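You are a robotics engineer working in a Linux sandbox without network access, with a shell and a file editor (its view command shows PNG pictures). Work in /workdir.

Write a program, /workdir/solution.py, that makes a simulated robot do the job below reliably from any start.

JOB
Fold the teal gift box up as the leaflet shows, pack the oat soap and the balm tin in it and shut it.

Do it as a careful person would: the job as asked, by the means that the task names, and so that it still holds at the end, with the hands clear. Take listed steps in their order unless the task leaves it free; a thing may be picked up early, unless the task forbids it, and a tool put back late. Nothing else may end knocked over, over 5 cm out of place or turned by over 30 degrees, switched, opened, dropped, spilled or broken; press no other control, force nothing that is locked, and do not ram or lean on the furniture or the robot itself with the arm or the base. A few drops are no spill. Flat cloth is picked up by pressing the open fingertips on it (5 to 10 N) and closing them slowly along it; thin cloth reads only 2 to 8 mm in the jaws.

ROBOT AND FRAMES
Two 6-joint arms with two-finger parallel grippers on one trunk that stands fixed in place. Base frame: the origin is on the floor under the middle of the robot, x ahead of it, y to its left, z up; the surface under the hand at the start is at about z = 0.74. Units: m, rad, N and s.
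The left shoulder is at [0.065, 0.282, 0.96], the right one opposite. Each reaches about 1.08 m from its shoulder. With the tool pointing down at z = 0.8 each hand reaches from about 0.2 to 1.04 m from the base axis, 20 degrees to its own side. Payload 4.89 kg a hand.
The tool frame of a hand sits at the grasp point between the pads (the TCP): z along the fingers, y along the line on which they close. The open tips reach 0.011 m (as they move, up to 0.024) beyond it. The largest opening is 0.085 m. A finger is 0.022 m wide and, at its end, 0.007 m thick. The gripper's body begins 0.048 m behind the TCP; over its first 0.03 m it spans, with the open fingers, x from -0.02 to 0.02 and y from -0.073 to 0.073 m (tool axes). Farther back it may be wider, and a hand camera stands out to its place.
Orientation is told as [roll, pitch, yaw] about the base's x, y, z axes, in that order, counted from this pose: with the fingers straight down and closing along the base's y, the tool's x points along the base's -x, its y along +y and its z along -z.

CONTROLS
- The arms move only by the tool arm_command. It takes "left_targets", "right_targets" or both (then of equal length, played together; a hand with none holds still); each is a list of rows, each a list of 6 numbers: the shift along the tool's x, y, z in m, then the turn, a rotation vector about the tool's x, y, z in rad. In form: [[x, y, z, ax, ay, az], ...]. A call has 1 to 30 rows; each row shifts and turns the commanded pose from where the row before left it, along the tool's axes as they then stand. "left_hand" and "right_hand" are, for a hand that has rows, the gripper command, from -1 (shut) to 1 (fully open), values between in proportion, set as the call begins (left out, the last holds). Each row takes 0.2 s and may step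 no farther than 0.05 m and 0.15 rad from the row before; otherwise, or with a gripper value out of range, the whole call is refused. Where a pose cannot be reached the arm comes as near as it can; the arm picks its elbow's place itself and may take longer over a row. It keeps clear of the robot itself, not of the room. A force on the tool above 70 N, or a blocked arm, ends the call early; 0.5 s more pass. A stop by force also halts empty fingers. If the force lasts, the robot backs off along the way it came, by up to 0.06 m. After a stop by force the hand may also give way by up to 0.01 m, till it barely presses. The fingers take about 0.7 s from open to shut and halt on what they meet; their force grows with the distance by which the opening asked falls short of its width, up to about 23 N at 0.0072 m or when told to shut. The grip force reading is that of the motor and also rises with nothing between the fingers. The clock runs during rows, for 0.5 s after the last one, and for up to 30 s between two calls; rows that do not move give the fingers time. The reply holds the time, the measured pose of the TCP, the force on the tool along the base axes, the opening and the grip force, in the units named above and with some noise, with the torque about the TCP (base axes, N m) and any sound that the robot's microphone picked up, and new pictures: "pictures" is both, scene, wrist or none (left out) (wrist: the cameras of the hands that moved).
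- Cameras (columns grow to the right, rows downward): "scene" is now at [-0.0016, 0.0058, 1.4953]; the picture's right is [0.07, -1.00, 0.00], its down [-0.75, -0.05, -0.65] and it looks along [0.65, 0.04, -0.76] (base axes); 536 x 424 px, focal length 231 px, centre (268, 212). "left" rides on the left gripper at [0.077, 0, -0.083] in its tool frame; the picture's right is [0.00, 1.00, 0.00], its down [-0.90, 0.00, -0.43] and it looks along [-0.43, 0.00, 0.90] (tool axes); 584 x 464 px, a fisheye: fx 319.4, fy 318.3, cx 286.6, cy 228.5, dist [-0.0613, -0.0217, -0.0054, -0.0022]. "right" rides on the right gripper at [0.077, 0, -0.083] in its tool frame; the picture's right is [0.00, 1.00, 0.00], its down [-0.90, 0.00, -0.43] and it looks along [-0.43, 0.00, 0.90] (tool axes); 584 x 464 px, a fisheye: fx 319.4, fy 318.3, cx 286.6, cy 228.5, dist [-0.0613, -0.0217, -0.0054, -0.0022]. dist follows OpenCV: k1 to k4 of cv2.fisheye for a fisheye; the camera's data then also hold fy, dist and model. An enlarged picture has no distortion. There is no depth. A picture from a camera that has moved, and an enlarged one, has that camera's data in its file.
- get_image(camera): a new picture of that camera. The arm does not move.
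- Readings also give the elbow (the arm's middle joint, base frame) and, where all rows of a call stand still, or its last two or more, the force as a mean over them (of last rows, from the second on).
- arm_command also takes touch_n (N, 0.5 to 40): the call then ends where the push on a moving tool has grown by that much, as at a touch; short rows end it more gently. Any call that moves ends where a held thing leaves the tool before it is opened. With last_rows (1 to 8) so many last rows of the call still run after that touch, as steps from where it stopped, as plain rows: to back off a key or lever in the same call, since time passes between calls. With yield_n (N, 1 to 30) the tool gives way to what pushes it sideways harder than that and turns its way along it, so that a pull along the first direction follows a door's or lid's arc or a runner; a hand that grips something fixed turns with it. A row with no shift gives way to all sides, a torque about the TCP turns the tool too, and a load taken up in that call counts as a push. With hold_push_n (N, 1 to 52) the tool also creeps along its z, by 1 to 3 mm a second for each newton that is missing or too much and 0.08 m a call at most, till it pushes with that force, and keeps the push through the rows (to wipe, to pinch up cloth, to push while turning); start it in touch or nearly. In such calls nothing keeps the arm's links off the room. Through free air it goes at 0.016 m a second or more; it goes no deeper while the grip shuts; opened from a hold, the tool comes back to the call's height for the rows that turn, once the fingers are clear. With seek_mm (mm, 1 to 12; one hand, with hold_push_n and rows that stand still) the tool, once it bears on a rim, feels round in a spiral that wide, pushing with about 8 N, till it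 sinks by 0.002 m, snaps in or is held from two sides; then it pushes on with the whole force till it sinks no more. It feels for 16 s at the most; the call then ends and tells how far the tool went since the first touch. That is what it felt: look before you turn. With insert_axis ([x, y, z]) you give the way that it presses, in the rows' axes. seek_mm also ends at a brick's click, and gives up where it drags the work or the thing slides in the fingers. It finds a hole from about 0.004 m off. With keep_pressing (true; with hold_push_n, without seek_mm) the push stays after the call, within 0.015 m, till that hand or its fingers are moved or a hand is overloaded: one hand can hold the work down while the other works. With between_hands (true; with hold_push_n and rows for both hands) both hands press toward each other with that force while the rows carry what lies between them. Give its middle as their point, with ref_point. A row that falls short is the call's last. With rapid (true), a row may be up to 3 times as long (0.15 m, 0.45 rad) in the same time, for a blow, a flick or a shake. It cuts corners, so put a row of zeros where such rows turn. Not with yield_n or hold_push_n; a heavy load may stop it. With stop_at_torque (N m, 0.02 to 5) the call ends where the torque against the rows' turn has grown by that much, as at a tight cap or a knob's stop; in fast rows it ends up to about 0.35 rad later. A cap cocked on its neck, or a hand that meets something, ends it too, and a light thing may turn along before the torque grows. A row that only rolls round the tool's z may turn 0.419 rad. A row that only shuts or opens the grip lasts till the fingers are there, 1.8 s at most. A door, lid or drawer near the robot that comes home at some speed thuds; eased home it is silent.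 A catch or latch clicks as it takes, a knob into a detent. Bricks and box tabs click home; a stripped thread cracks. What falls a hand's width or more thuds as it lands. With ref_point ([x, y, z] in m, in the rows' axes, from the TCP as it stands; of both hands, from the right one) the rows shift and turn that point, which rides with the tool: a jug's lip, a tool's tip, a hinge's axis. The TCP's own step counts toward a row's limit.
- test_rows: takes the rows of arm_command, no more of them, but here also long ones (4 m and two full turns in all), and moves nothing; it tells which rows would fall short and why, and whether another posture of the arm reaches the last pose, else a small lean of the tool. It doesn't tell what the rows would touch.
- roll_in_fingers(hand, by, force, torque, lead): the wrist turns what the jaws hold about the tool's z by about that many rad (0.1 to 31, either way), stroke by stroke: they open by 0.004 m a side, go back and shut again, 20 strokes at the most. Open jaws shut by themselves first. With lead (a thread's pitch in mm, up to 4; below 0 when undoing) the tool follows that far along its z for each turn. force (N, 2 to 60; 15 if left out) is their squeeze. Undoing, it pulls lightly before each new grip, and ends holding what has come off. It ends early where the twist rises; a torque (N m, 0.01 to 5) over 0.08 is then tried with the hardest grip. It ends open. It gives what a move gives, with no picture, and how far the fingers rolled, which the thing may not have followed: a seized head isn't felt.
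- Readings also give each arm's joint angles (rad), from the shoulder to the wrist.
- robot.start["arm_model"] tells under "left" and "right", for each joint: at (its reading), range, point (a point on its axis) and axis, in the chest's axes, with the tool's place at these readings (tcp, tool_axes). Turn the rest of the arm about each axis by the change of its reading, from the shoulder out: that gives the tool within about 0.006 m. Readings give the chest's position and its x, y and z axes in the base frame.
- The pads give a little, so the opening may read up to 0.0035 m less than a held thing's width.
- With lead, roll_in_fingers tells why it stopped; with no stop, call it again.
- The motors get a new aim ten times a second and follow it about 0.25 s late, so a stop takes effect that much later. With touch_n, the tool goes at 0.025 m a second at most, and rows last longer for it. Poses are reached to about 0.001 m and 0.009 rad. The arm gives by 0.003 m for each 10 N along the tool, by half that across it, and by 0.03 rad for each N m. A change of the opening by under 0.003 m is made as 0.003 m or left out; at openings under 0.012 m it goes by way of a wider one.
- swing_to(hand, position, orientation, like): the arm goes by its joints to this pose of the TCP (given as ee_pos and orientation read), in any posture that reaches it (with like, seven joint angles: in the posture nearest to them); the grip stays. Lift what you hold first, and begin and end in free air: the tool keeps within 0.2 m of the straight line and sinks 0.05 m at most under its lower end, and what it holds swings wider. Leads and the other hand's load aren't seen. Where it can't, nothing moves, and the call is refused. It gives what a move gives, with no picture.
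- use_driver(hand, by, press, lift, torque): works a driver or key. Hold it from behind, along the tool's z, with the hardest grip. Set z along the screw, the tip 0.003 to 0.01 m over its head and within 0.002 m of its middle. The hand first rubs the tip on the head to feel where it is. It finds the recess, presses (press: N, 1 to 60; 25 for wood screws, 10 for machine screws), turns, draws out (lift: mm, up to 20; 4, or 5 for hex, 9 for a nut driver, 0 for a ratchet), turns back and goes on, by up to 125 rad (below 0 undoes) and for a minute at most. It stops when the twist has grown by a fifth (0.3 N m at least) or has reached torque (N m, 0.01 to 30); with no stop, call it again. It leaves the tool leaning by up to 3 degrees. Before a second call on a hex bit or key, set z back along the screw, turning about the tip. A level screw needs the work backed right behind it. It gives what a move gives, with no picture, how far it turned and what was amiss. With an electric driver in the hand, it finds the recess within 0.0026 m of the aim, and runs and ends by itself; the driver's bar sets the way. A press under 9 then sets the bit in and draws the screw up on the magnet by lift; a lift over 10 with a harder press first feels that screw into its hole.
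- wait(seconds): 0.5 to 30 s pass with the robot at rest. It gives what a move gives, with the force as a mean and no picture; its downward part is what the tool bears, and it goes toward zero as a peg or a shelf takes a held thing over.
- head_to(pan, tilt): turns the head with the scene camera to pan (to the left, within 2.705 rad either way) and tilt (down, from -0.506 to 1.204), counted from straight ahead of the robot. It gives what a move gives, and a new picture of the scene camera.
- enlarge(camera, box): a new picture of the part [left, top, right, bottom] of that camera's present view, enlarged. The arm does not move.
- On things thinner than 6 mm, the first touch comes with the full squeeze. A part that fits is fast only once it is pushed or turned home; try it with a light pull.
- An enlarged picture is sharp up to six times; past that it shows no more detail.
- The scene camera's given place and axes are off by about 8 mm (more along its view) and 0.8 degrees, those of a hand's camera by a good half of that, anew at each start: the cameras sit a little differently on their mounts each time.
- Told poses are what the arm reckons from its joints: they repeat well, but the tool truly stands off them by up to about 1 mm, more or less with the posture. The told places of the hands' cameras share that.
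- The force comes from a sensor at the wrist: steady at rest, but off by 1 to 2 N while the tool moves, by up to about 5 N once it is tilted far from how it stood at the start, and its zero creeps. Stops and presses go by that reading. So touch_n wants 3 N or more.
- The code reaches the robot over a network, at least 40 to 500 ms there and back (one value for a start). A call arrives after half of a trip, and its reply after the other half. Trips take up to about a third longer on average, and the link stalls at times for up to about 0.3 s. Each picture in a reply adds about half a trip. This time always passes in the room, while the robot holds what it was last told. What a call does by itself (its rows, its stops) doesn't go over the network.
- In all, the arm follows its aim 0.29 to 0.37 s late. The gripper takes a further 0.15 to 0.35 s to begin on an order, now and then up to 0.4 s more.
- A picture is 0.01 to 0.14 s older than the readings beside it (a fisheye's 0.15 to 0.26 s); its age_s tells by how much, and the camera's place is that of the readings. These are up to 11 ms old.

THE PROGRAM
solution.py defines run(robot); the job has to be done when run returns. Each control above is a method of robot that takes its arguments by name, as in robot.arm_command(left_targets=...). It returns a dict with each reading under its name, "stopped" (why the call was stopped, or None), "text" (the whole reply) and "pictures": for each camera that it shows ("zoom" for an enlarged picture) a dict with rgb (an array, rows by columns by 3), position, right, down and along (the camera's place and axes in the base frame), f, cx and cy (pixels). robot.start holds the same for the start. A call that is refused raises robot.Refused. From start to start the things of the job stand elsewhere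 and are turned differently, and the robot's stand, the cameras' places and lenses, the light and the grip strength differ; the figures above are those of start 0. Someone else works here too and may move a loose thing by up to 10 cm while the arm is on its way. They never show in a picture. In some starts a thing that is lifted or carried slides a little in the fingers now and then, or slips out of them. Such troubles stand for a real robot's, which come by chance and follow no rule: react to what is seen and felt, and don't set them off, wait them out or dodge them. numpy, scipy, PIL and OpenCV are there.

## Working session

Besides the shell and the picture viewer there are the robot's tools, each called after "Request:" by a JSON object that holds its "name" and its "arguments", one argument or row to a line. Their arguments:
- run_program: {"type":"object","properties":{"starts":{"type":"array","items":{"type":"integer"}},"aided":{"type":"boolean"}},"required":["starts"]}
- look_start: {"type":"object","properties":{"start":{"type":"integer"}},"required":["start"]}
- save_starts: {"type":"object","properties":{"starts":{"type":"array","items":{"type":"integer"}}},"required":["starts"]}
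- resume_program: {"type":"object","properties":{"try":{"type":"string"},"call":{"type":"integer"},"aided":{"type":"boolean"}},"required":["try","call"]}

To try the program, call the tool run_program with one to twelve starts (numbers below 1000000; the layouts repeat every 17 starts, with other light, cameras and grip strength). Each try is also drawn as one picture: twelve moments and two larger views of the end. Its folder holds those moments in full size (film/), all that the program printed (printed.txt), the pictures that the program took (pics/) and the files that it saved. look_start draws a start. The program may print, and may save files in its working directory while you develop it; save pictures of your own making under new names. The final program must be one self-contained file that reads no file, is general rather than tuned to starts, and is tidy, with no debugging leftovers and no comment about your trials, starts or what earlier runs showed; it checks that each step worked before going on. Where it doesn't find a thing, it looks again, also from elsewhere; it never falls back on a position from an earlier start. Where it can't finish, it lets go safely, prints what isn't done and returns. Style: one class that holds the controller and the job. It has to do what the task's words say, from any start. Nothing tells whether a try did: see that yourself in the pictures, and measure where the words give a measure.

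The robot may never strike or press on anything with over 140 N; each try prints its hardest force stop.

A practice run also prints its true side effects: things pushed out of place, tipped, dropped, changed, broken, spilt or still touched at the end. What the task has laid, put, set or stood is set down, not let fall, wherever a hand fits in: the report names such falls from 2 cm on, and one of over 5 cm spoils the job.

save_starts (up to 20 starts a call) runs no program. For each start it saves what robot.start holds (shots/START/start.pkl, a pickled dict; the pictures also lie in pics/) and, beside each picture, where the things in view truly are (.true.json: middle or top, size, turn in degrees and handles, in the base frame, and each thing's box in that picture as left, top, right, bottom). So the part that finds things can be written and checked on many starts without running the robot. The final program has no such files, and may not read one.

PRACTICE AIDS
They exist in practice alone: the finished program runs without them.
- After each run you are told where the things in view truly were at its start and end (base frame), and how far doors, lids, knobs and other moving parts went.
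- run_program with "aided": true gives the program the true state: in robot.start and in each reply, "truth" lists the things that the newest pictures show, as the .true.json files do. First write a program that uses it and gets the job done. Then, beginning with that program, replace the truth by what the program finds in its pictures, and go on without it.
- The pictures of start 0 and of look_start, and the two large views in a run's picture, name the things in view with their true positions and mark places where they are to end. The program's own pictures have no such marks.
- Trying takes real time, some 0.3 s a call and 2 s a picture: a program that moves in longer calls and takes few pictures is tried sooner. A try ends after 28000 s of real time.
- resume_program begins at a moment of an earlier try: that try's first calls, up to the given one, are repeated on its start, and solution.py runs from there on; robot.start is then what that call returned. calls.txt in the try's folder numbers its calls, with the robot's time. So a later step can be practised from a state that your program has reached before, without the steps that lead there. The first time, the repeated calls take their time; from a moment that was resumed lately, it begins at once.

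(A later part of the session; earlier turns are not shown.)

Request:
{"name": "run_program", "arguments": {
  "starts": [102,103,104,105,106,107,108,109,110],
  "aided": false
}}

```text
start 102: the program ran to its end; ended at 1137 s after 575 calls; force stops 0; side effects: none; picture: runs/055_start102/film.png
truly, at the start (base frame, m): teal gift box middle [0.635, 0.048, 0.741], turned -76.0 degrees; oat soap middle [0.715, 0.309, 0.749], turned 82.0 degrees; teal gift box inside top [0.639, 0.049, 0.743], turned -76.0 degrees; balm tin middle [0.594, -0.226, 0.749], turned 32.0 degrees; teal gift box left inner wall middle [0.589, 0.236, 0.741], turned to 0.0 degrees (shut 90.0, open 0.0); teal gift box left wall top middle [0.597, 0.203, 0.741], turned to 0.0 degrees (shut 90.0, open 0.0); teal gift box left outer wall middle [0.606, 0.169, 0.741], turned to -0.0 degrees (shut 90.0, open 0.0); teal gift box right front ear middle [0.581, -0.083, 0.741], turned to -0.0 degrees (shut 90.0, open 0.0); teal gift box left front ear middle [0.527, 0.138, 0.741], turned to -0.0 degrees (shut 90.0, open 0.0); teal gift box right inner wall middle [0.682, -0.141, 0.741], turned to 0.0 degrees (shut 90.0, open 0.0); teal gift box right wall top middle [0.673, -0.108, 0.741], turned to 0.0 degrees (shut 90.0, open 0.0); teal gift box right outer wall middle [0.665, -0.074, 0.741], turned to -0.0 degrees (shut 90.0, open 0.0); teal gift box left back ear middle [0.69, 0.178, 0.741], turned to 0.0 degrees (shut 90.0, open 0.0); teal gift box front wall middle [0.553, 0.027, 0.741], turned to 0.0 degrees (shut 90.0, open 0.0); teal gift box right back ear middle [0.744, -0.043, 0.741], turned to 0.0 degrees (shut 90.0, open 0.0); teal gift box left lid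 wing middle [0.775, 0.19, 0.741], turned to 0.0 degrees (shut 90.0, open 0.0)
truly, at the end (base frame, m): teal gift box middle [0.708, -0.133, 0.741], turned -100.0 degrees; oat soap middle [0.732, -0.061, 0.766], turned -10.0 degrees; teal gift box inside top [0.712, -0.133, 0.743], turned -100.0 degrees; balm tin middle [0.602, -0.381, 0.749], turned 33.0 degrees; teal gift box right wall top middle [0.692, -0.221, 0.805], turned to 81.0 degrees (shut 90.0, open 0.0); teal gift box right lid wing middle [0.745, -0.246, 0.857], turned to 0.0 degrees (shut 90.0, open 0.0); teal gift box right outer wall middle [0.691, -0.225, 0.773], turned to 89.6 degrees (shut 90.0, open 0.0); teal gift box right inner wall middle [0.693, -0.218, 0.775], turned to 98.3 degrees (shut 90.0, open 0.0); teal gift box front wall middle [0.654, -0.123, 0.773], turned to 89.5 degrees (shut 90.0, open 0.0); teal gift box tuck flap middle [0.764, -0.143, 0.937], turned to 5.5 degrees (shut 90.0, open 0.0); teal gift box lid middle [0.764, -0.142, 0.857], turned to -1.5 degrees (shut 90.0, open 0.0); teal gift box back wall middle [0.761, -0.142, 0.773], turned to 89.3 degrees (shut 90.0, open 0.0); teal gift box left wall top middle [0.723, -0.044, 0.804], turned to 92.3 degrees (shut 90.0, open 0.0); teal gift box left inner wall middle [0.723, -0.047, 0.773], turned to 87.1 degrees (shut 90.0, open 0.0); teal gift box left outer wall middle [0.724, -0.04, 0.773], turned to 89.6 degrees (shut 90.0, open 0.0); teal gift box left lid wing middle [0.782, -0.039, 0.857], turned to -1.4 degrees (shut 90.0, open 0.0)
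truly, parts that move: teal gift box left inner wall turns from 90 (shut) to 0 (open) degrees: 0 at the start, 0 to 101 on the way, 87.1 at the end; teal gift box left wall top turns from 90 (shut) to 0 (open) degrees: 0 at the start, -0.2 to 98.8 on the way, 92.3 at the end; teal gift box left outer wall turns from 90 (shut) to 0 (open) degrees: -0 at the start, -0.4 to 90.5 on the way, 89.6 at the end; teal gift box right front ear turns from 90 (shut) to 0 (open) degrees: -0 at the start, -21.3 to 145.8 on the way, 89.5 at the end; teal gift box left front ear turns from 90 (shut) to 0 (open) degrees: -0 at the start, -21.3 to 147.9 on the way, 89.5 at the end; teal gift box right inner wall turns from 90 (shut) to 0 (open) degrees: 0 at the start, 0 to 104 on the way, 98.3 at the end; teal gift box right wall top turns from 90 (shut) to 0 (open) degrees: 0 at the start, -0.1 to 99.4 on the way, 81 at the end; teal gift box right outer wall turns from 90 (shut) to 0 (open) degrees: -0 at the start, -0 to 90.5 on the way, 89.6 at the end
Trying again: a hand fell short: out of reach
Trying again: the oat soap could not be gripped
Trying again: the oat soap could not be gripped
Trying again: the oat soap could not be gripped
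Stopped, as packing the oat soap failed. Not done: packing, shutting the lid.

start 103: the program ran to its end; ended at 878 s after 397 calls; force stops 0; side effects: none; picture: runs/055_start103/film.png
truly, at the start (base frame, m): teal gift box middle [0.781, -0.038, 0.741], turned 97.0 degrees; oat soap middle [0.73, 0.273, 0.749], turned -83.0 degrees; teal gift box inside top [0.777, -0.039, 0.743], turned 97.0 degrees; balm tin middle [0.654, -0.319, 0.749], turned 116.0 degrees; teal gift box right lid wing middle [0.6, 0.047, 0.741], turned to 0.0 degrees (shut 90.0, open 0.0); teal gift box right back ear middle [0.684, 0.065, 0.741], turned to 0.0 degrees (shut 90.0, open 0.0); teal gift box right inner wall middle [0.759, 0.154, 0.741], turned to 0.0 degrees (shut 90.0, open 0.0); teal gift box right wall top middle [0.763, 0.12, 0.741], turned to 0.0 degrees (shut 90.0, open 0.0); teal gift box right outer wall middle [0.767, 0.086, 0.741], turned to -0.0 degrees (shut 90.0, open 0.0); teal gift box left inner wall middle [0.803, -0.231, 0.741], turned to 0.0 degrees (shut 90.0, open 0.0); teal gift box lid middle [0.613, -0.058, 0.741], turned to -0.0 degrees (shut 90.0, open 0.0); teal gift box tuck flap middle [0.533, -0.067, 0.741], turned to -0.0 degrees (shut 90.0, open 0.0); teal gift box left lid wing middle [0.624, -0.162, 0.741], turned to 0.0 degrees (shut 90.0, open 0.0); teal gift box left back ear middle [0.71, -0.161, 0.741], turned to 0.0 degrees (shut 90.0, open 0.0); teal gift box left wall top middle [0.799, -0.197, 0.741], turned to 0.0 degrees (shut 90.0, open 0.0); teal gift box back wall middle [0.696, -0.048, 0.741], turned to -0.0 degrees (shut 90.0, open 0.0)
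truly, at the end (base frame, m): teal gift box middle [0.652, 0.001, 0.741], turned -89.0 degrees; oat soap middle [0.659, 0.042, 0.752], turned -4.0 degrees; teal gift box left wall top middle [0.65, 0.091, 0.805], turned to 81.6 degrees (shut 90.0, open 0.0); teal gift box right wall top middle [0.653, -0.089, 0.805], turned to 80.5 degrees (shut 90.0, open 0.0); teal gift box left outer wall middle [0.65, 0.095, 0.773], turned to 89.6 degrees (shut 90.0, open 0.0); teal gift box right outer wall middle [0.653, -0.092, 0.773], turned to 89.6 degrees (shut 90.0, open 0.0); teal gift box right front ear middle [0.623, -0.089, 0.772], turned to 89.5 degrees (shut 90.0, open 0.0); teal gift box left inner wall middle [0.65, 0.088, 0.775], turned to 97.7 degrees (shut 90.0, open 0.0); teal gift box right inner wall middle [0.653, -0.085, 0.775], turned to 98.8 degrees (shut 90.0, open 0.0); teal gift box left lid wing middle [0.652, 0.083, 0.779], turned to 91.3 degrees (shut 90.0, open 0.0); teal gift box right lid wing middle [0.654, -0.081, 0.779], turned to 89.6 degrees (shut 90.0, open 0.0); teal gift box lid middle [0.652, 0.001, 0.802], turned to 91.3 degrees (shut 90.0, open 0.0); teal gift box front wall middle [0.597, 0.0, 0.773], turned to 89.2 degrees (shut 90.0, open 0.0); teal gift box tuck flap middle [0.6, 0.0, 0.772], turned to 88.3 degrees (shut 90.0, open 0.0); teal gift box back wall middle [0.705, 0.002, 0.773], turned to 91.2 degrees (shut 90.0, open 0.0)
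truly, parts that move: teal gift box right lid wing turns from 90 (shut) to 0 (open) degrees: 0 at the start, 0 to 151.3 on the way, 89.6 at the end; teal gift box right back ear turns from 90 (shut) to 0 (open) degrees: 0 at the start, -24.9 to 142.6 on the way, 89.5 at the end; teal gift box right inner wall turns from 90 (shut) to 0 (open) degrees: 0 at the start, 0 to 100.2 on the way, 98.8 at the end; teal gift box right wall top turns from 90 (shut) to 0 (open) degrees: 0 at the start, -0.1 to 99.5 on the way, 80.5 at the end; teal gift box right outer wall turns from 90 (shut) to 0 (open) degrees: -0 at the start, -0.5 to 90.4 on the way, 89.6 at the end; teal gift box left inner wall turns from 90 (shut) to 0 (open) degrees: 0 at the start, 0 to 99.9 on the way, 97.7 at the end; teal gift box lid turns from 90 (shut) to 0 (open) degrees: -0 at the start, -1.8 to 91.3 on the way, 91.3 at the end; teal gift box tuck flap turns from 90 (shut) to 0 (open) degrees: -0 at the start, -0.2 to 101.8 on the way, 88.3 at the end
The box is folded, packed and shut.

start 104: the program ran to its end; ended at 918 s after 378 calls; force stops 0; side effects: none; picture: runs/055_start104/film.png
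truly, at the start (base frame, m): teal gift box middle [0.751, -0.061, 0.741], turned -58.0 degrees; oat soap middle [0.823, 0.315, 0.749], turned 169.0 degrees; teal gift box inside top [0.754, -0.059, 0.743], turned -58.0 degrees; balm tin middle [0.784, -0.42, 0.749], turned -17.0 degrees; teal gift box left inner wall middle [0.647, 0.102, 0.741], turned to 0.0 degrees (shut 90.0, open 0.0); teal gift box left wall top middle [0.665, 0.074, 0.741], turned to 0.0 degrees (shut 90.0, open 0.0); teal gift box left front ear middle [0.619, -0.011, 0.741], turned to -0.0 degrees (shut 90.0, open 0.0); teal gift box left outer wall middle [0.684, 0.044, 0.741], turned to -0.0 degrees (shut 90.0, open 0.0); teal gift box left back ear middle [0.761, 0.08, 0.741], turned to 0.0 degrees (shut 90.0, open 0.0); teal gift box front wall middle [0.679, -0.107, 0.741], turned to 0.0 degrees (shut 90.0, open 0.0); teal gift box right front ear middle [0.741, -0.202, 0.741], turned to -0.0 degrees (shut 90.0, open 0.0); teal gift box left lid wing middle [0.837, 0.118, 0.741], turned to 0.0 degrees (shut 90.0, open 0.0); teal gift box back wall middle [0.823, -0.015, 0.741], turned to -0.0 degrees (shut 90.0, open 0.0)
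truly, at the end (base frame, m): teal gift box middle [0.655, -0.001, 0.741], turned -93.0 degrees; oat soap middle [0.665, 0.037, 0.752], turned 171.0 degrees; teal gift box right wall top middle [0.65, -0.091, 0.805], turned to 81.9 degrees (shut 90.0, open 0.0); teal gift box left wall top middle [0.66, 0.089, 0.805], turned to 81.4 degrees (shut 90.0, open 0.0); teal gift box right outer wall middle [0.65, -0.095, 0.773], turned to 89.6 degrees (shut 90.0, open 0.0); teal gift box right front ear middle [0.62, -0.09, 0.772], turned to 89.5 degrees (shut 90.0, open 0.0); teal gift box left outer wall middle [0.66, 0.092, 0.773], turned to 89.6 degrees (shut 90.0, open 0.0); teal gift box right inner wall middle [0.65, -0.088, 0.774], turned to 97.4 degrees (shut 90.0, open 0.0); teal gift box right lid wing middle [0.652, -0.084, 0.78], turned to 89.5 degrees (shut 90.0, open 0.0); teal gift box left inner wall middle [0.66, 0.085, 0.775], turned to 97.9 degrees (shut 90.0, open 0.0); teal gift box left lid wing middle [0.661, 0.081, 0.78], turned to 89.1 degrees (shut 90.0, open 0.0); teal gift box lid middle [0.656, -0.001, 0.803], turned to 90.7 degrees (shut 90.0, open 0.0); teal gift box tuck flap middle [0.604, 0.001, 0.773], turned to 88.9 degrees (shut 90.0, open 0.0); teal gift box front wall middle [0.601, 0.002, 0.773], turned to 89.2 degrees (shut 90.0, open 0.0); teal gift box back wall middle [0.709, -0.004, 0.773], turned to 91.2 degrees (shut 90.0, open 0.0)
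truly, parts that move: teal gift box left inner wall turns from 90 (shut) to 0 (open) degrees: 0 at the start, 0 to 106.1 on the way, 97.9 at the end; teal gift box left wall top turns from 90 (shut) to 0 (open) degrees: 0 at the start, -0.1 to 99.3 on the way, 81.4 at the end; teal gift box left front ear turns from 90 (shut) to 0 (open) degrees: -0 at the start, -18 to 148.9 on the way, 89.5 at the end; teal gift box left outer wall turns from 90 (shut) to 0 (open) degrees: -0 at the start, -0.4 to 90.4 on the way, 89.6 at the end; teal gift box left back ear turns from 90 (shut) to 0 (open) degrees: 0 at the start, -26.8 to 142.6 on the way, 89.5 at the end; teal gift box front wall turns from 90 (shut) to 0 (open) degrees: 0 at the start, 0 to 142.9 on the way, 89.2 at the end; teal gift box right front ear turns from 90 (shut) to 0 (open) degrees: -0 at the start, -18 to 145.7 on the way, 89.5 at the end; teal gift box left lid wing turns from 90 (shut) to 0 (open) degrees: 0 at the start, 0 to 150.1 on the way, 89.1 at the end
The box is folded, packed and shut.

start 105: the program ran to its end; ended at 875 s after 380 calls; force stops 0; side effects: none; picture: runs/055_start105/film.png
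truly, at the start (base frame, m): teal gift box middle [0.607, 0.072, 0.741], turned -122.0 degrees; oat soap middle [0.835, 0.294, 0.749], turned 167.0 degrees; teal gift box inside top [0.611, 0.07, 0.743], turned -122.0 degrees; balm tin middle [0.736, -0.237, 0.749], turned 42.0 degrees; teal gift box right inner wall middle [0.503, -0.092, 0.741], turned to 0.0 degrees (shut 90.0, open 0.0); teal gift box right wall top middle [0.522, -0.063, 0.741], turned to 0.0 degrees (shut 90.0, open 0.0); teal gift box right back ear middle [0.617, -0.069, 0.741], turned to 0.0 degrees (shut 90.0, open 0.0); teal gift box right outer wall middle [0.54, -0.034, 0.741], turned to -0.0 degrees (shut 90.0, open 0.0); teal gift box left inner wall middle [0.712, 0.236, 0.741], turned to 0.0 degrees (shut 90.0, open 0.0); teal gift box left front ear middle [0.597, 0.213, 0.741], turned to -0.0 degrees (shut 90.0, open 0.0); teal gift box left wall top middle [0.693, 0.207, 0.741], turned to 0.0 degrees (shut 90.0, open 0.0); teal gift box right lid wing middle [0.694, -0.108, 0.741], turned to 0.0 degrees (shut 90.0, open 0.0); teal gift box left outer wall middle [0.674, 0.177, 0.741], turned to -0.0 degrees (shut 90.0, open 0.0); teal gift box right front ear middle [0.475, 0.021, 0.741], turned to -0.0 degrees (shut 90.0, open 0.0); teal gift box back wall middle [0.68, 0.026, 0.741], turned to -0.0 degrees (shut 90.0, open 0.0); teal gift box lid middle [0.75, -0.019, 0.741], turned to -0.0 degrees (shut 90.0, open 0.0)
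truly, at the end (base frame, m): teal gift box middle [0.553, 0.0, 0.741], turned -89.0 degrees; oat soap middle [0.566, 0.042, 0.752], turned 177.0 degrees; teal gift box right wall top middle [0.554, -0.09, 0.805], turned to 82.0 degrees (shut 90.0, open 0.0); teal gift box left wall top middle [0.552, 0.09, 0.805], turned to 79.9 degrees (shut 90.0, open 0.0); teal gift box right front ear middle [0.523, -0.09, 0.772], turned to 89.5 degrees (shut 90.0, open 0.0); teal gift box right outer wall middle [0.554, -0.093, 0.773], turned to 89.6 degrees (shut 90.0, open 0.0); teal gift box left outer wall middle [0.552, 0.094, 0.773], turned to 89.6 degrees (shut 90.0, open 0.0); teal gift box left front ear middle [0.522, 0.09, 0.772], turned to 89.5 degrees (shut 90.0, open 0.0); teal gift box right inner wall middle [0.554, -0.086, 0.774], turned to 97.2 degrees (shut 90.0, open 0.0); teal gift box right lid wing middle [0.555, -0.082, 0.78], turned to 89.0 degrees (shut 90.0, open 0.0); teal gift box left inner wall middle [0.552, 0.086, 0.775], turned to 99.3 degrees (shut 90.0, open 0.0); teal gift box left lid wing middle [0.553, 0.082, 0.78], turned to 89.0 degrees (shut 90.0, open 0.0); teal gift box lid middle [0.553, 0.0, 0.803], turned to 90.3 degrees (shut 90.0, open 0.0); teal gift box tuck flap middle [0.502, 0.0, 0.774], turned to 89.3 degrees (shut 90.0, open 0.0); teal gift box front wall middle [0.499, 0.0, 0.773], turned to 89.2 degrees (shut 90.0, open 0.0); teal gift box back wall middle [0.607, 0.001, 0.773], turned to 91.2 degrees (shut 90.0, open 0.0)
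truly, parts that move: teal gift box right inner wall turns from 90 (shut) to 0 (open) degrees: 0 at the start, 0 to 102.7 on the way, 97.2 at the end; teal gift box right wall top turns from 90 (shut) to 0 (open) degrees: 0 at the start, 0 to 99.6 on the way, 82 at the end; teal gift box right back ear turns from 90 (shut) to 0 (open) degrees: 0 at the start, -23.5 to 143.3 on the way, 89.5 at the end; teal gift box right outer wall turns from 90 (shut) to 0 (open) degrees: -0 at the start, -0.4 to 90.4 on the way, 89.6 at the end; teal gift box left inner wall turns from 90 (shut) to 0 (open) degrees: 0 at the start, 0 to 100.9 on the way, 99.3 at the end; teal gift box left front ear turns from 90 (shut) to 0 (open) degrees: -0 at the start, -20.2 to 147.9 on the way, 89.5 at the end; teal gift box left wall top turns from 90 (shut) to 0 (open) degrees: 0 at the start, -0.2 to 94.1 on the way, 79.9 at the end; teal gift box right lid wing turns from 90 (shut) to 0 (open) degrees: 0 at the start, 0 to 147.6 on the way, 89 at the end
The box is folded, packed and shut.

start 106: the program ran to its end; ended at 892 s after 392 calls; force stops 0; side effects: none; picture: runs/055_start106/film.png
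truly, at the start (base frame, m): teal gift box middle [0.794, 0.013, 0.741], turned 46.0 degrees; oat soap middle [0.821, 0.349, 0.749], turned -71.0 degrees; teal gift box inside top [0.791, 0.015, 0.743], turned 46.0 degrees; balm tin middle [0.705, -0.275, 0.749], turned -135.0 degrees; teal gift box left inner wall middle [0.658, -0.126, 0.741], turned to 0.0 degrees (shut 90.0, open 0.0); teal gift box tuck flap middle [0.616, 0.187, 0.741], turned to -0.0 degrees (shut 90.0, open 0.0); teal gift box left wall top middle [0.682, -0.101, 0.741], turned to 0.0 degrees (shut 90.0, open 0.0); teal gift box right lid wing middle [0.746, 0.207, 0.741], turned to 0.0 degrees (shut 90.0, open 0.0); teal gift box left outer wall middle [0.706, -0.077, 0.741], turned to -0.0 degrees (shut 90.0, open 0.0); teal gift box lid middle [0.673, 0.131, 0.741], turned to -0.0 degrees (shut 90.0, open 0.0); teal gift box left back ear middle [0.654, -0.01, 0.741], turned to 0.0 degrees (shut 90.0, open 0.0); teal gift box left front ear middle [0.774, -0.127, 0.741], turned to -0.0 degrees (shut 90.0, open 0.0); teal gift box right back ear middle [0.813, 0.153, 0.741], turned to 0.0 degrees (shut 90.0, open 0.0); teal gift box left lid wing middle [0.599, 0.056, 0.741], turned to 0.0 degrees (shut 90.0, open 0.0); teal gift box back wall middle [0.733, 0.073, 0.741], turned to -0.0 degrees (shut 90.0, open 0.0)
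truly, at the end (base frame, m): teal gift box middle [0.71, 0.005, 0.741], turned -91.0 degrees; oat soap middle [0.718, 0.046, 0.752], turned -6.0 degrees; teal gift box left wall top middle [0.711, 0.095, 0.805], turned to 79.8 degrees (shut 90.0, open 0.0); teal gift box right wall top middle [0.708, -0.085, 0.805], turned to 80.8 degrees (shut 90.0, open 0.0); teal gift box left outer wall middle [0.711, 0.098, 0.773], turned to 89.6 degrees (shut 90.0, open 0.0); teal gift box left inner wall middle [0.711, 0.091, 0.775], turned to 99.4 degrees (shut 90.0, open 0.0); teal gift box left lid wing middle [0.712, 0.087, 0.779], turned to 89.6 degrees (shut 90.0, open 0.0); teal gift box right outer wall middle [0.708, -0.089, 0.773], turned to 89.6 degrees (shut 90.0, open 0.0); teal gift box right inner wall middle [0.708, -0.081, 0.775], turned to 98.4 degrees (shut 90.0, open 0.0); teal gift box right lid wing middle [0.709, -0.077, 0.779], turned to 89.8 degrees (shut 90.0, open 0.0); teal gift box lid middle [0.71, 0.005, 0.803], turned to 90.9 degrees (shut 90.0, open 0.0); teal gift box front wall middle [0.655, 0.006, 0.773], turned to 89.2 degrees (shut 90.0, open 0.0); teal gift box tuck flap middle [0.658, 0.006, 0.773], turned to 88.7 degrees (shut 90.0, open 0.0); teal gift box back wall middle [0.763, 0.004, 0.773], turned to 91.2 degrees (shut 90.0, open 0.0)
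truly, parts that move: teal gift box left inner wall turns from 90 (shut) to 0 (open) degrees: 0 at the start, 0 to 100.9 on the way, 99.4 at the end; teal gift box tuck flap turns from 90 (shut) to 0 (open) degrees: -0 at the start, -0 to 102.2 on the way, 88.7 at the end; teal gift box left wall top turns from 90 (shut) to 0 (open) degrees: 0 at the start, -0.2 to 92.7 on the way, 79.8 at the end; teal gift box right lid wing turns from 90 (shut) to 0 (open) degrees: 0 at the start, 0 to 151.8 on the way, 89.8 at the end; teal gift box left outer wall turns from 90 (shut) to 0 (open) degrees: -0 at the start, -0.4 to 90.4 on the way, 89.6 at the end; teal gift box lid turns from 90 (shut) to 0 (open) degrees: -0 at the start, -1.8 to 90.9 on the way, 90.9 at the end; teal gift box left back ear turns from 90 (shut) to 0 (open) degrees: 0 at the start, -18.8 to 143.2 on the way, 89.5 at the end; teal gift box left front ear turns from 90 (shut) to 0 (open) degrees: -0 at the start, -17.3 to 147.7 on the way, 89.5 at the end
The box is folded, packed and shut.

start 107: the program ran to its end; ended at 840 s after 395 calls; force stops 1, the hardest at 70 N; side effects: none; picture: runs/055_start107/film.png
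truly, at the start (base frame, m): teal gift box middle [0.708, 0.06, 0.741], turned -96.0 degrees; oat soap middle [0.799, 0.409, 0.749], turned -53.0 degrees; teal gift box inside top [0.712, 0.06, 0.743], turned -96.0 degrees; balm tin middle [0.663, -0.238, 0.749], turned -10.0 degrees; teal gift box right inner wall middle [0.688, -0.133, 0.741], turned to 0.0 degrees (shut 90.0, open 0.0); teal gift box right wall top middle [0.692, -0.099, 0.741], turned to 0.0 degrees (shut 90.0, open 0.0); teal gift box right front ear middle [0.613, -0.045, 0.741], turned to -0.0 degrees (shut 90.0, open 0.0); teal gift box right outer wall middle [0.695, -0.064, 0.741], turned to -0.0 degrees (shut 90.0, open 0.0); teal gift box right back ear middle [0.78, -0.062, 0.741], turned to 0.0 degrees (shut 90.0, open 0.0); teal gift box front wall middle [0.623, 0.069, 0.741], turned to 0.0 degrees (shut 90.0, open 0.0); teal gift box left inner wall middle [0.728, 0.253, 0.741], turned to 0.0 degrees (shut 90.0, open 0.0); teal gift box left wall top middle [0.724, 0.219, 0.741], turned to 0.0 degrees (shut 90.0, open 0.0); teal gift box right lid wing middle [0.866, -0.062, 0.741], turned to 0.0 degrees (shut 90.0, open 0.0); teal gift box left front ear middle [0.636, 0.182, 0.741], turned to -0.0 degrees (shut 90.0, open 0.0); teal gift box left outer wall middle [0.721, 0.184, 0.741], turned to -0.0 degrees (shut 90.0, open 0.0); teal gift box back wall middle [0.793, 0.051, 0.741], turned to -0.0 degrees (shut 90.0, open 0.0)
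truly, at the end (base frame, m): teal gift box middle [0.601, 0.002, 0.741], turned -92.0 degrees; oat soap middle [0.608, 0.041, 0.752], turned -7.0 degrees; teal gift box left wall top middle [0.604, 0.092, 0.805], turned to 81.5 degrees (shut 90.0, open 0.0); teal gift box right wall top middle [0.599, -0.089, 0.805], turned to 81.1 degrees (shut 90.0, open 0.0); teal gift box left outer wall middle [0.604, 0.095, 0.773], turned to 89.6 degrees (shut 90.0, open 0.0); teal gift box right outer wall middle [0.598, -0.092, 0.773], turned to 89.6 degrees (shut 90.0, open 0.0); teal gift box right front ear middle [0.568, -0.088, 0.772], turned to 89.5 degrees (shut 90.0, open 0.0); teal gift box left inner wall middle [0.604, 0.088, 0.775], turned to 97.8 degrees (shut 90.0, open 0.0); teal gift box left lid wing middle [0.605, 0.083, 0.779], turned to 90.3 degrees (shut 90.0, open 0.0); teal gift box right inner wall middle [0.599, -0.085, 0.775], turned to 98.2 degrees (shut 90.0, open 0.0); teal gift box right lid wing middle [0.6, -0.081, 0.779], turned to 89.5 degrees (shut 90.0, open 0.0); teal gift box lid middle [0.602, 0.002, 0.802], turned to 91.1 degrees (shut 90.0, open 0.0); teal gift box front wall middle [0.547, 0.003, 0.773], turned to 89.2 degrees (shut 90.0, open 0.0); teal gift box tuck flap middle [0.55, 0.003, 0.772], turned to 88.5 degrees (shut 90.0, open 0.0); teal gift box back wall middle [0.655, 0.0, 0.773], turned to 91.1 degrees (shut 90.0, open 0.0)
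truly, parts that move: teal gift box right inner wall turns from 90 (shut) to 0 (open) degrees: 0 at the start, 0 to 99.6 on the way, 98.2 at the end; teal gift box right wall top turns from 90 (shut) to 0 (open) degrees: 0 at the start, -0.1 to 99.5 on the way, 81.1 at the end; teal gift box right front ear turns from 90 (shut) to 0 (open) degrees: -0 at the start, -22 to 146.6 on the way, 89.5 at the end; teal gift box right outer wall turns from 90 (shut) to 0 (open) degrees: -0 at the start, -0.4 to 90.4 on the way, 89.6 at the end; teal gift box right back ear turns from 90 (shut) to 0 (open) degrees: 0 at the start, -24.2 to 142.8 on the way, 89.5 at the end; teal gift box front wall turns from 90 (shut) to 0 (open) degrees: 0 at the start, 0 to 144.3 on the way, 89.2 at the end; teal gift box left inner wall turns from 90 (shut) to 0 (open) degrees: 0 at the start, 0 to 99.9 on the way, 97.8 at the end; teal gift box left wall top turns from 90 (shut) to 0 (open) degrees: 0 at the start, -0.1 to 99 on the way, 81.5 at the end
Trying again: a hand fell short: stopped in row 1 (right hand): the force on the tool passed its limit at 70 N (the readings are from after the stop); the commanded pose is now the measured one
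The box is folded, packed and shut.

start 108: the program ran to its end; ended at 832 s after 361 calls; force stops 0; side effects: none; picture: runs/055_start108/film.png
truly, at the start (base frame, m): teal gift box middle [0.664, -0.005, 0.741], turned 67.0 degrees; oat soap middle [0.601, 0.225, 0.749], turned -53.0 degrees; teal gift box inside top [0.661, -0.003, 0.743], turned 67.0 degrees; balm tin middle [0.717, -0.369, 0.749], turned -147.0 degrees; teal gift box left inner wall middle [0.588, -0.183, 0.741], turned to 0.0 degrees (shut 90.0, open 0.0); teal gift box left wall top middle [0.602, -0.152, 0.741], turned to 0.0 degrees (shut 90.0, open 0.0); teal gift box left outer wall middle [0.615, -0.12, 0.741], turned to -0.0 degrees (shut 90.0, open 0.0); teal gift box left back ear middle [0.542, -0.077, 0.741], turned to 0.0 degrees (shut 90.0, open 0.0); teal gift box right lid wing middle [0.549, 0.158, 0.741], turned to 0.0 degrees (shut 90.0, open 0.0); teal gift box left front ear middle [0.697, -0.142, 0.741], turned to -0.0 degrees (shut 90.0, open 0.0); teal gift box right back ear middle [0.631, 0.133, 0.741], turned to 0.0 degrees (shut 90.0, open 0.0); teal gift box tuck flap middle [0.434, 0.093, 0.741], turned to -0.0 degrees (shut 90.0, open 0.0); teal gift box lid middle [0.508, 0.062, 0.741], turned to -0.0 degrees (shut 90.0, open 0.0); teal gift box left lid wing middle [0.467, -0.035, 0.741], turned to 0.0 degrees (shut 90.0, open 0.0); teal gift box back wall middle [0.585, 0.029, 0.741], turned to -0.0 degrees (shut 90.0, open 0.0); teal gift box right wall top middle [0.727, 0.142, 0.741], turned to 0.0 degrees (shut 90.0, open 0.0)
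truly, at the end (base frame, m): teal gift box middle [0.559, 0.002, 0.741], turned -87.0 degrees; oat soap middle [0.564, 0.045, 0.752], turned -2.0 degrees; teal gift box left wall top middle [0.555, 0.092, 0.805], turned to 80.4 degrees (shut 90.0, open 0.0); teal gift box right wall top middle [0.564, -0.088, 0.805], turned to 81.2 degrees (shut 90.0, open 0.0); teal gift box left outer wall middle [0.554, 0.096, 0.773], turned to 89.6 degrees (shut 90.0, open 0.0); teal gift box left front ear middle [0.524, 0.091, 0.772], turned to 89.5 degrees (shut 90.0, open 0.0); teal gift box right front ear middle [0.534, -0.089, 0.772], turned to 89.5 degrees (shut 90.0, open 0.0); teal gift box left inner wall middle [0.555, 0.089, 0.775], turned to 98.8 degrees (shut 90.0, open 0.0); teal gift box left lid wing middle [0.555, 0.085, 0.78], turned to 89.2 degrees (shut 90.0, open 0.0); teal gift box right outer wall middle [0.564, -0.091, 0.773], turned to 89.6 degrees (shut 90.0, open 0.0); teal gift box right inner wall middle [0.564, -0.084, 0.775], turned to 98.1 degrees (shut 90.0, open 0.0); teal gift box right lid wing middle [0.564, -0.08, 0.78], turned to 89.9 degrees (shut 90.0, open 0.0); teal gift box lid middle [0.56, 0.002, 0.804], turned to 89.8 degrees (shut 90.0, open 0.0); teal gift box tuck flap middle [0.508, 0.0, 0.775], turned to 89.9 degrees (shut 90.0, open 0.0); teal gift box front wall middle [0.505, -0.001, 0.773], turned to 89.2 degrees (shut 90.0, open 0.0); teal gift box back wall middle [0.613, 0.005, 0.773], turned to 91.2 degrees (shut 90.0, open 0.0)
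truly, parts that move: teal gift box left inner wall turns from 90 (shut) to 0 (open) degrees: 0 at the start, 0 to 100.3 on the way, 98.8 at the end; teal gift box left wall top turns from 90 (shut) to 0 (open) degrees: 0 at the start, -0.2 to 97.8 on the way, 80.4 at the end; teal gift box left outer wall turns from 90 (shut) to 0 (open) degrees: -0 at the start, -0.5 to 90.4 on the way, 89.6 at the end; teal gift box left back ear turns from 90 (shut) to 0 (open) degrees: 0 at the start, -23.1 to 142.2 on the way, 89.5 at the end; teal gift box right lid wing turns from 90 (shut) to 0 (open) degrees: 0 at the start, 0 to 153.5 on the way, 89.9 at the end; teal gift box left front ear turns from 90 (shut) to 0 (open) degrees: -0 at the start, -22 to 146.2 on the way, 89.5 at the end; teal gift box right back ear turns from 90 (shut) to 0 (open) degrees: 0 at the start, -23.1 to 145.7 on the way, 89.5 at the end; teal gift box tuck flap turns from 90 (shut) to 0 (open) degrees: -0 at the start, -0 to 102.6 on the way, 89.9 at the end
The box is folded, packed and shut.

start 109: the program ran to its end; ended at 892 s after 394 calls; force stops 0; side effects: none; picture: runs/055_start109/film.png
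truly, at the start (base frame, m): teal gift box middle [0.747, -0.127, 0.741], turned -58.0 degrees; oat soap middle [0.791, 0.344, 0.749], turned 28.0 degrees; teal gift box inside top [0.751, -0.125, 0.743], turned -58.0 degrees; balm tin middle [0.735, -0.386, 0.749], turned -60.0 degrees; teal gift box right front ear middle [0.736, -0.268, 0.741], turned to -0.0 degrees (shut 90.0, open 0.0); teal gift box front wall middle [0.675, -0.172, 0.741], turned to 0.0 degrees (shut 90.0, open 0.0); teal gift box left inner wall middle [0.645, 0.038, 0.741], turned to 0.0 degrees (shut 90.0, open 0.0); teal gift box left wall top middle [0.663, 0.008, 0.741], turned to 0.0 degrees (shut 90.0, open 0.0); teal gift box left front ear middle [0.616, -0.075, 0.741], turned to -0.0 degrees (shut 90.0, open 0.0); teal gift box left outer wall middle [0.681, -0.021, 0.741], turned to -0.0 degrees (shut 90.0, open 0.0); teal gift box right outer wall middle [0.813, -0.234, 0.741], turned to -0.0 degrees (shut 90.0, open 0.0); teal gift box right wall top middle [0.832, -0.263, 0.741], turned to 0.0 degrees (shut 90.0, open 0.0); teal gift box left back ear middle [0.759, 0.014, 0.741], turned to 0.0 degrees (shut 90.0, open 0.0); teal gift box right inner wall middle [0.85, -0.292, 0.741], turned to 0.0 degrees (shut 90.0, open 0.0); teal gift box left lid wing middle [0.836, 0.051, 0.741], turned to 0.0 degrees (shut 90.0, open 0.0); teal gift box right back ear middle [0.879, -0.18, 0.741], turned to 0.0 degrees (shut 90.0, open 0.0)
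truly, at the end (base frame, m): teal gift box middle [0.663, 0.006, 0.741], turned -89.0 degrees; oat soap middle [0.669, 0.049, 0.752], turned -3.0 degrees; teal gift box left wall top middle [0.661, 0.096, 0.805], turned to 80.5 degrees (shut 90.0, open 0.0); teal gift box right wall top middle [0.666, -0.085, 0.805], turned to 80.8 degrees (shut 90.0, open 0.0); teal gift box left outer wall middle [0.661, 0.099, 0.773], turned to 89.6 degrees (shut 90.0, open 0.0); teal gift box left inner wall middle [0.661, 0.092, 0.775], turned to 98.7 degrees (shut 90.0, open 0.0); teal gift box left lid wing middle [0.662, 0.088, 0.779], turned to 89.7 degrees (shut 90.0, open 0.0); teal gift box right front ear middle [0.635, -0.085, 0.772], turned to 89.5 degrees (shut 90.0, open 0.0); teal gift box right outer wall middle [0.666, -0.088, 0.773], turned to 89.6 degrees (shut 90.0, open 0.0); teal gift box right inner wall middle [0.666, -0.081, 0.775], turned to 98.4 degrees (shut 90.0, open 0.0); teal gift box right lid wing middle [0.667, -0.076, 0.779], turned to 89.9 degrees (shut 90.0, open 0.0); teal gift box lid middle [0.664, 0.006, 0.802], turned to 91.3 degrees (shut 90.0, open 0.0); teal gift box front wall middle [0.609, 0.004, 0.773], turned to 89.2 degrees (shut 90.0, open 0.0); teal gift box tuck flap middle [0.612, 0.004, 0.772], turned to 88.3 degrees (shut 90.0, open 0.0); teal gift box back wall middle [0.717, 0.007, 0.773], turned to 91.2 degrees (shut 90.0, open 0.0)
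truly, parts that move: teal gift box right front ear turns from 90 (shut) to 0 (open) degrees: -0 at the start, -20.4 to 148.2 on the way, 89.5 at the end; teal gift box front wall turns from 90 (shut) to 0 (open) degrees: 0 at the start, 0 to 143.7 on the way, 89.2 at the end; teal gift box left inner wall turns from 90 (shut) to 0 (open) degrees: 0 at the start, 0 to 100.2 on the way, 98.7 at the end; teal gift box left wall top turns from 90 (shut) to 0 (open) degrees: 0 at the start, -0.1 to 96.3 on the way, 80.5 at the end; teal gift box left front ear turns from 90 (shut) to 0 (open) degrees: -0 at the start, -20.4 to 145.9 on the way, 89.5 at the end; teal gift box left outer wall turns from 90 (shut) to 0 (open) degrees: -0 at the start, -0.4 to 90.4 on the way, 89.6 at the end; teal gift box right outer wall turns from 90 (shut) to 0 (open) degrees: -0 at the start, -0 to 90.4 on the way, 89.6 at the end; teal gift box right wall top turns from 90 (shut) to 0 (open) degrees: 0 at the start, -0.1 to 99.5 on the way, 80.8 at the end
The box is folded, packed and shut.

start 110: the program ran to its end; ended at 850 s after 389 calls; force stops 0; side effects: none; picture: runs/055_start110/film.png
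truly, at the start (base frame, m): teal gift box middle [0.763, 0.07, 0.741], turned -48.0 degrees; oat soap middle [0.81, 0.407, 0.749], turned -165.0 degrees; teal gift box inside top [0.766, 0.072, 0.743], turned -48.0 degrees; balm tin middle [0.721, -0.202, 0.749], turned -149.0 degrees; teal gift box front wall middle [0.7, 0.013, 0.741], turned to 0.0 degrees (shut 90.0, open 0.0); teal gift box left inner wall middle [0.634, 0.214, 0.741], turned to 0.0 degrees (shut 90.0, open 0.0); teal gift box right front ear middle [0.776, -0.071, 0.741], turned to -0.0 degrees (shut 90.0, open 0.0); teal gift box left wall top middle [0.657, 0.189, 0.741], turned to 0.0 degrees (shut 90.0, open 0.0); teal gift box left front ear middle [0.625, 0.098, 0.741], turned to -0.0 degrees (shut 90.0, open 0.0); teal gift box left outer wall middle [0.68, 0.163, 0.741], turned to -0.0 degrees (shut 90.0, open 0.0); teal gift box left back ear middle [0.75, 0.21, 0.741], turned to 0.0 degrees (shut 90.0, open 0.0); teal gift box right outer wall middle [0.846, -0.024, 0.741], turned to -0.0 degrees (shut 90.0, open 0.0); teal gift box left lid wing middle [0.819, 0.261, 0.741], turned to 0.0 degrees (shut 90.0, open 0.0); teal gift box right wall top middle [0.87, -0.05, 0.741], turned to 0.0 degrees (shut 90.0, open 0.0); teal gift box right inner wall middle [0.893, -0.075, 0.741], turned to 0.0 degrees (shut 90.0, open 0.0)
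truly, at the end (base frame, m): teal gift box middle [0.653, 0.002, 0.741], turned -87.0 degrees; oat soap middle [0.659, 0.042, 0.752], turned 178.0 degrees; teal gift box left wall top middle [0.648, 0.092, 0.805], turned to 80.6 degrees (shut 90.0, open 0.0); teal gift box right wall top middle [0.658, -0.088, 0.805], turned to 79.9 degrees (shut 90.0, open 0.0); teal gift box left outer wall middle [0.648, 0.095, 0.773], turned to 89.6 degrees (shut 90.0, open 0.0); teal gift box right front ear middle [0.627, -0.09, 0.772], turned to 89.5 degrees (shut 90.0, open 0.0); teal gift box right outer wall middle [0.658, -0.092, 0.773], turned to 89.6 degrees (shut 90.0, open 0.0); teal gift box left inner wall middle [0.648, 0.088, 0.775], turned to 98.7 degrees (shut 90.0, open 0.0); teal gift box left lid wing middle [0.65, 0.083, 0.779], turned to 91.0 degrees (shut 90.0, open 0.0); teal gift box right inner wall middle [0.658, -0.085, 0.775], turned to 99.4 degrees (shut 90.0, open 0.0); teal gift box right lid wing middle [0.658, -0.08, 0.779], turned to 89.4 degrees (shut 90.0, open 0.0); teal gift box lid middle [0.653, 0.002, 0.802], turned to 91.1 degrees (shut 90.0, open 0.0); teal gift box front wall middle [0.599, -0.001, 0.773], turned to 89.2 degrees (shut 90.0, open 0.0); teal gift box tuck flap middle [0.602, -0.001, 0.772], turned to 88.5 degrees (shut 90.0, open 0.0); teal gift box back wall middle [0.706, 0.005, 0.773], turned to 91.2 degrees (shut 90.0, open 0.0)
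truly, parts that move: teal gift box front wall turns from 90 (shut) to 0 (open) degrees: 0 at the start, 0 to 143.6 on the way, 89.2 at the end; teal gift box left inner wall turns from 90 (shut) to 0 (open) degrees: 0 at the start, 0 to 100.5 on the way, 98.7 at the end; teal gift box right front ear turns from 90 (shut) to 0 (open) degrees: -0 at the start, -20.1 to 147.5 on the way, 89.5 at the end; teal gift box left wall top turns from 90 (shut) to 0 (open) degrees: 0 at the start, -0.1 to 99.1 on the way, 80.6 at the end; teal gift box left front ear turns from 90 (shut) to 0 (open) degrees: -0 at the start, -20.1 to 148.7 on the way, 89.5 at the end; teal gift box left outer wall turns from 90 (shut) to 0 (open) degrees: -0 at the start, -0.4 to 90.4 on the way, 89.6 at the end; teal gift box left back ear turns from 90 (shut) to 0 (open) degrees: 0 at the start, -27.4 to 143.1 on the way, 89.5 at the end; teal gift box right outer wall turns from 90 (shut) to 0 (open) degrees: -0 at the start, -0 to 90.4 on the way, 89.6 at the end
The box is folded, packed and shut.
```

View /workdir/runs/055_start102/film.png

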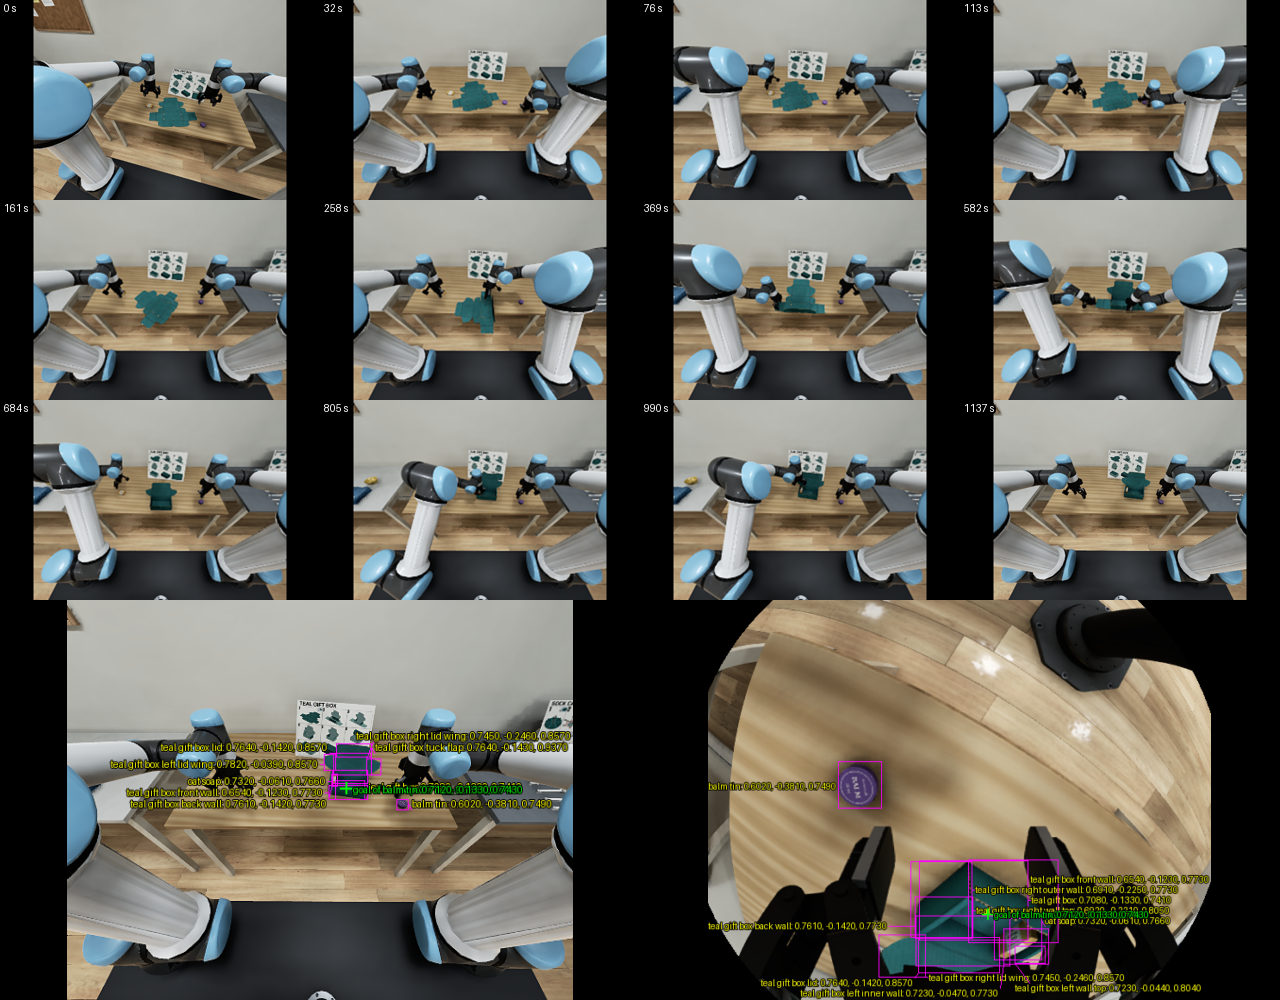

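```bash
cd /workdir/runs/055_start102; ls; wc -l calls.txt; sed -n 272,312p calls.txt | cut -c1-260; ls pics | sed -n 30,60p | tr '\n' ' '; cd ../055_start107; grep -n "70 N\|limit" calls.txt | cut -c1-300
```

```text
calls.txt
film
film.png
pics
printed.txt
solution.py
575 calls.txt
272 626.0 s enlarge
273 628.0 s arm_command
274 630.7 s arm_command
275 632.0 s arm_command
276 634.9 s arm_command
277 636.1 s wait
278 637.8 s arm_command
279 639.3 s arm_command
280 641.2 s arm_command
281 643.5 s arm_command
282 646.1 s arm_command
283 649.6 s arm_command
284 651.7 s arm_command
285 654.2 s arm_command
286 656.7 s arm_command
287 658.8 s arm_command
288 660.1 s arm_command
289 661.8 s arm_command
290 663.0 s wait
291 664.9 s arm_command
292 667.4 s arm_command
293 668.5 s arm_command
294 670.6 s arm_command
295 674.4 s arm_command
296 674.7 s enlarge
297 679.9 s enlarge
298 684.2 s arm_command
299 685.5 s wait
300 685.7 s get_image
301 687.2 s arm_command
302 689.7 s arm_command
303 691.9 s arm_command
304 693.0 s arm_command
305 696.3 s arm_command
306 697.6 s wait
307 697.8 s enlarge
308 701.5 s arm_command
309 702.8 s arm_command
310 704.9 s arm_command
311 707.4 s arm_command
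312 709.9 s arm_command
072_right.png 077_right.json 077_right.png 088_right.json 088_right.png 091_zoom.json 091_zoom.png 094_zoom.json 094_zoom.png 102_zoom.json 102_zoom.png 105_zoom.json 105_zoom.png 113_zoom.json 113_zoom.png 116_zoom.json 116_zoom.png 123_zoom.json 123_zoom.png 126_right.json 126_right.png 130_right.json 130_right.png 134_left.json 134_left.png 138_left.json 138_left.png 140_zoom.json 140_zoom.png 141_zoom.json 141_zoom.png 
```

```bash
cd /workdir/runs/055_start102; sed -n 312,345p calls.txt | cut -c1-200 | tr '\n' ';'; echo; ls pics | grep png | awk -F_ '$1>=296 && $1<=380' | tr '\n' ' '; cat /workdir/dev/sh.py; ls film; cat printed.txt
```

```text
312 709.9 s arm_command;313 710.1 s enlarge;314 710.7 s enlarge;315 711.2 s enlarge;316 711.6 s enlarge;317 712.1 s enlarge;318 714.9 s arm_command;319 716.2 s wait;320 716.4 s get_image;321 717.9 s arm_command;322 719.1 s wait;323 719.3 s get_image;324 722.2 s arm_command;325 726.0 s arm_command;326 727.2 s wait;327 727.5 s get_image;328 730.7 s arm_command;329 733.4 s arm_command;330 734.7 s wait;331 734.9 s get_image;332 736.3 s arm_command;333 737.6 s wait;334 737.8 s get_image;335 739.3 s arm_command;336 741.8 s arm_command;337 744.2 s arm_command;338 746.7 s arm_command;339 748.2 s arm_command;340 750.9 s arm_command;341 752.8 s arm_command;342 754.0 s wait;343 754.3 s get_image;344 756.4 s arm_command;345 758.3 s arm_command;
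317_zoom.png 320_zoom.png 345_zoom.png 346_zoom.png 350_left.png 357_zoom.png 363_zoom.png 364_zoom.png 365_zoom.png 366_zoom.png 367_zoom.png 370_left.png 373_left.png 378_right.png import sys,glob
from vis import *
# usage: sh.py run cols scale patterns...
run=sorted(glob.glob('/workdir/runs/*'))[-1] if sys.argv[1]=='last' else glob.glob(f'/workdir/runs/{sys.argv[1]}*')[0]
ps=[]
for p in sys.argv[4:]: ps+=sorted(glob.glob(f'{run}/pics/{p}.png'))
sheet(ps,'/workdir/pics/s.png',int(sys.argv[2]),float(sys.argv[3]))
print(run,len(ps))
00_0s.png
01_32s.png
02_76s.png
03_113s.png
04_161s.png
05_258s.png
06_369s.png
07_582s.png
08_684s.png
09_805s.png
10_990s.png
11_1137s.png
Trying again: a hand fell short: out of reach
Trying again: the oat soap could not be gripped
Trying again: the oat soap could not be gripped
Trying again: the oat soap could not be gripped
Stopped, as packing the oat soap failed. Not done: packing, shutting the lid.
```

```bash
cd /workdir/runs/055_start102; cat pics/345_zoom.json | head -c 600; echo; ls pics | grep png | tr '\n' ' ' | cut -c 400-1400
```

```text
{"position": [-0.002, -0.0001, 1.4944], "right": [-0.0007, -1.0, 0.0], "down": [-0.7633, 0.0005, -0.646], "along": [0.646, -0.0004, -0.7633], "f": 1241.2, "cx": 256.3, "cy": 247.0, "age_s": 0.042}
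 144_zoom.png 151_zoom.png 155_zoom.png 168_zoom.png 172_zoom.png 184_zoom.png 188_zoom.png 199_zoom.png 202_zoom.png 216_zoom.png 219_zoom.png 233_zoom.png 236_zoom.png 259_zoom.png 262_zoom.png 282_zoom.png 286_zoom.png 317_zoom.png 320_zoom.png 345_zoom.png 346_zoom.png 350_left.png 357_zoom.png 363_zoom.png 364_zoom.png 365_zoom.png 366_zoom.png 367_zoom.png 370_left.png 373_left.png 378_right.png 382_left.png 385_left.png 394_left.png 398_right.png 403_left.png 407_right.png 411_left.png 415_zoom.png 416_zoom.png 417_zoom.png 418_zoom.png 419_zoom.png 422_left.png 432_left.png 436_right.png 440_left.png 444_right.png 448_left.png 453_right.png 462_left.png 466_right.png 470_left.png 474_right.png 478_left.png 483_right.png 492_left.png 496_right.png 500_left.png 504_right.png 508_left.png 513_zoom.png 514_zoom.png 515_zoom.png 518_right.png 527_left.png 531_right.png 535_left.png 539_right.png 544_left.png 548_right.png 556_left.png 560_right.png 564_left.png 568_right.png 572_righ
```

```bash
cd /workdir/dev; python3 sh.py 055_start102 4 0.6 345_zoom 346_zoom 350_left 357_zoom 363_zoom 364_zoom 365_zoom 366_zoom 367_zoom 370_left 373_left 378_right
```

```text
/workdir/runs/055_start102 12
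```

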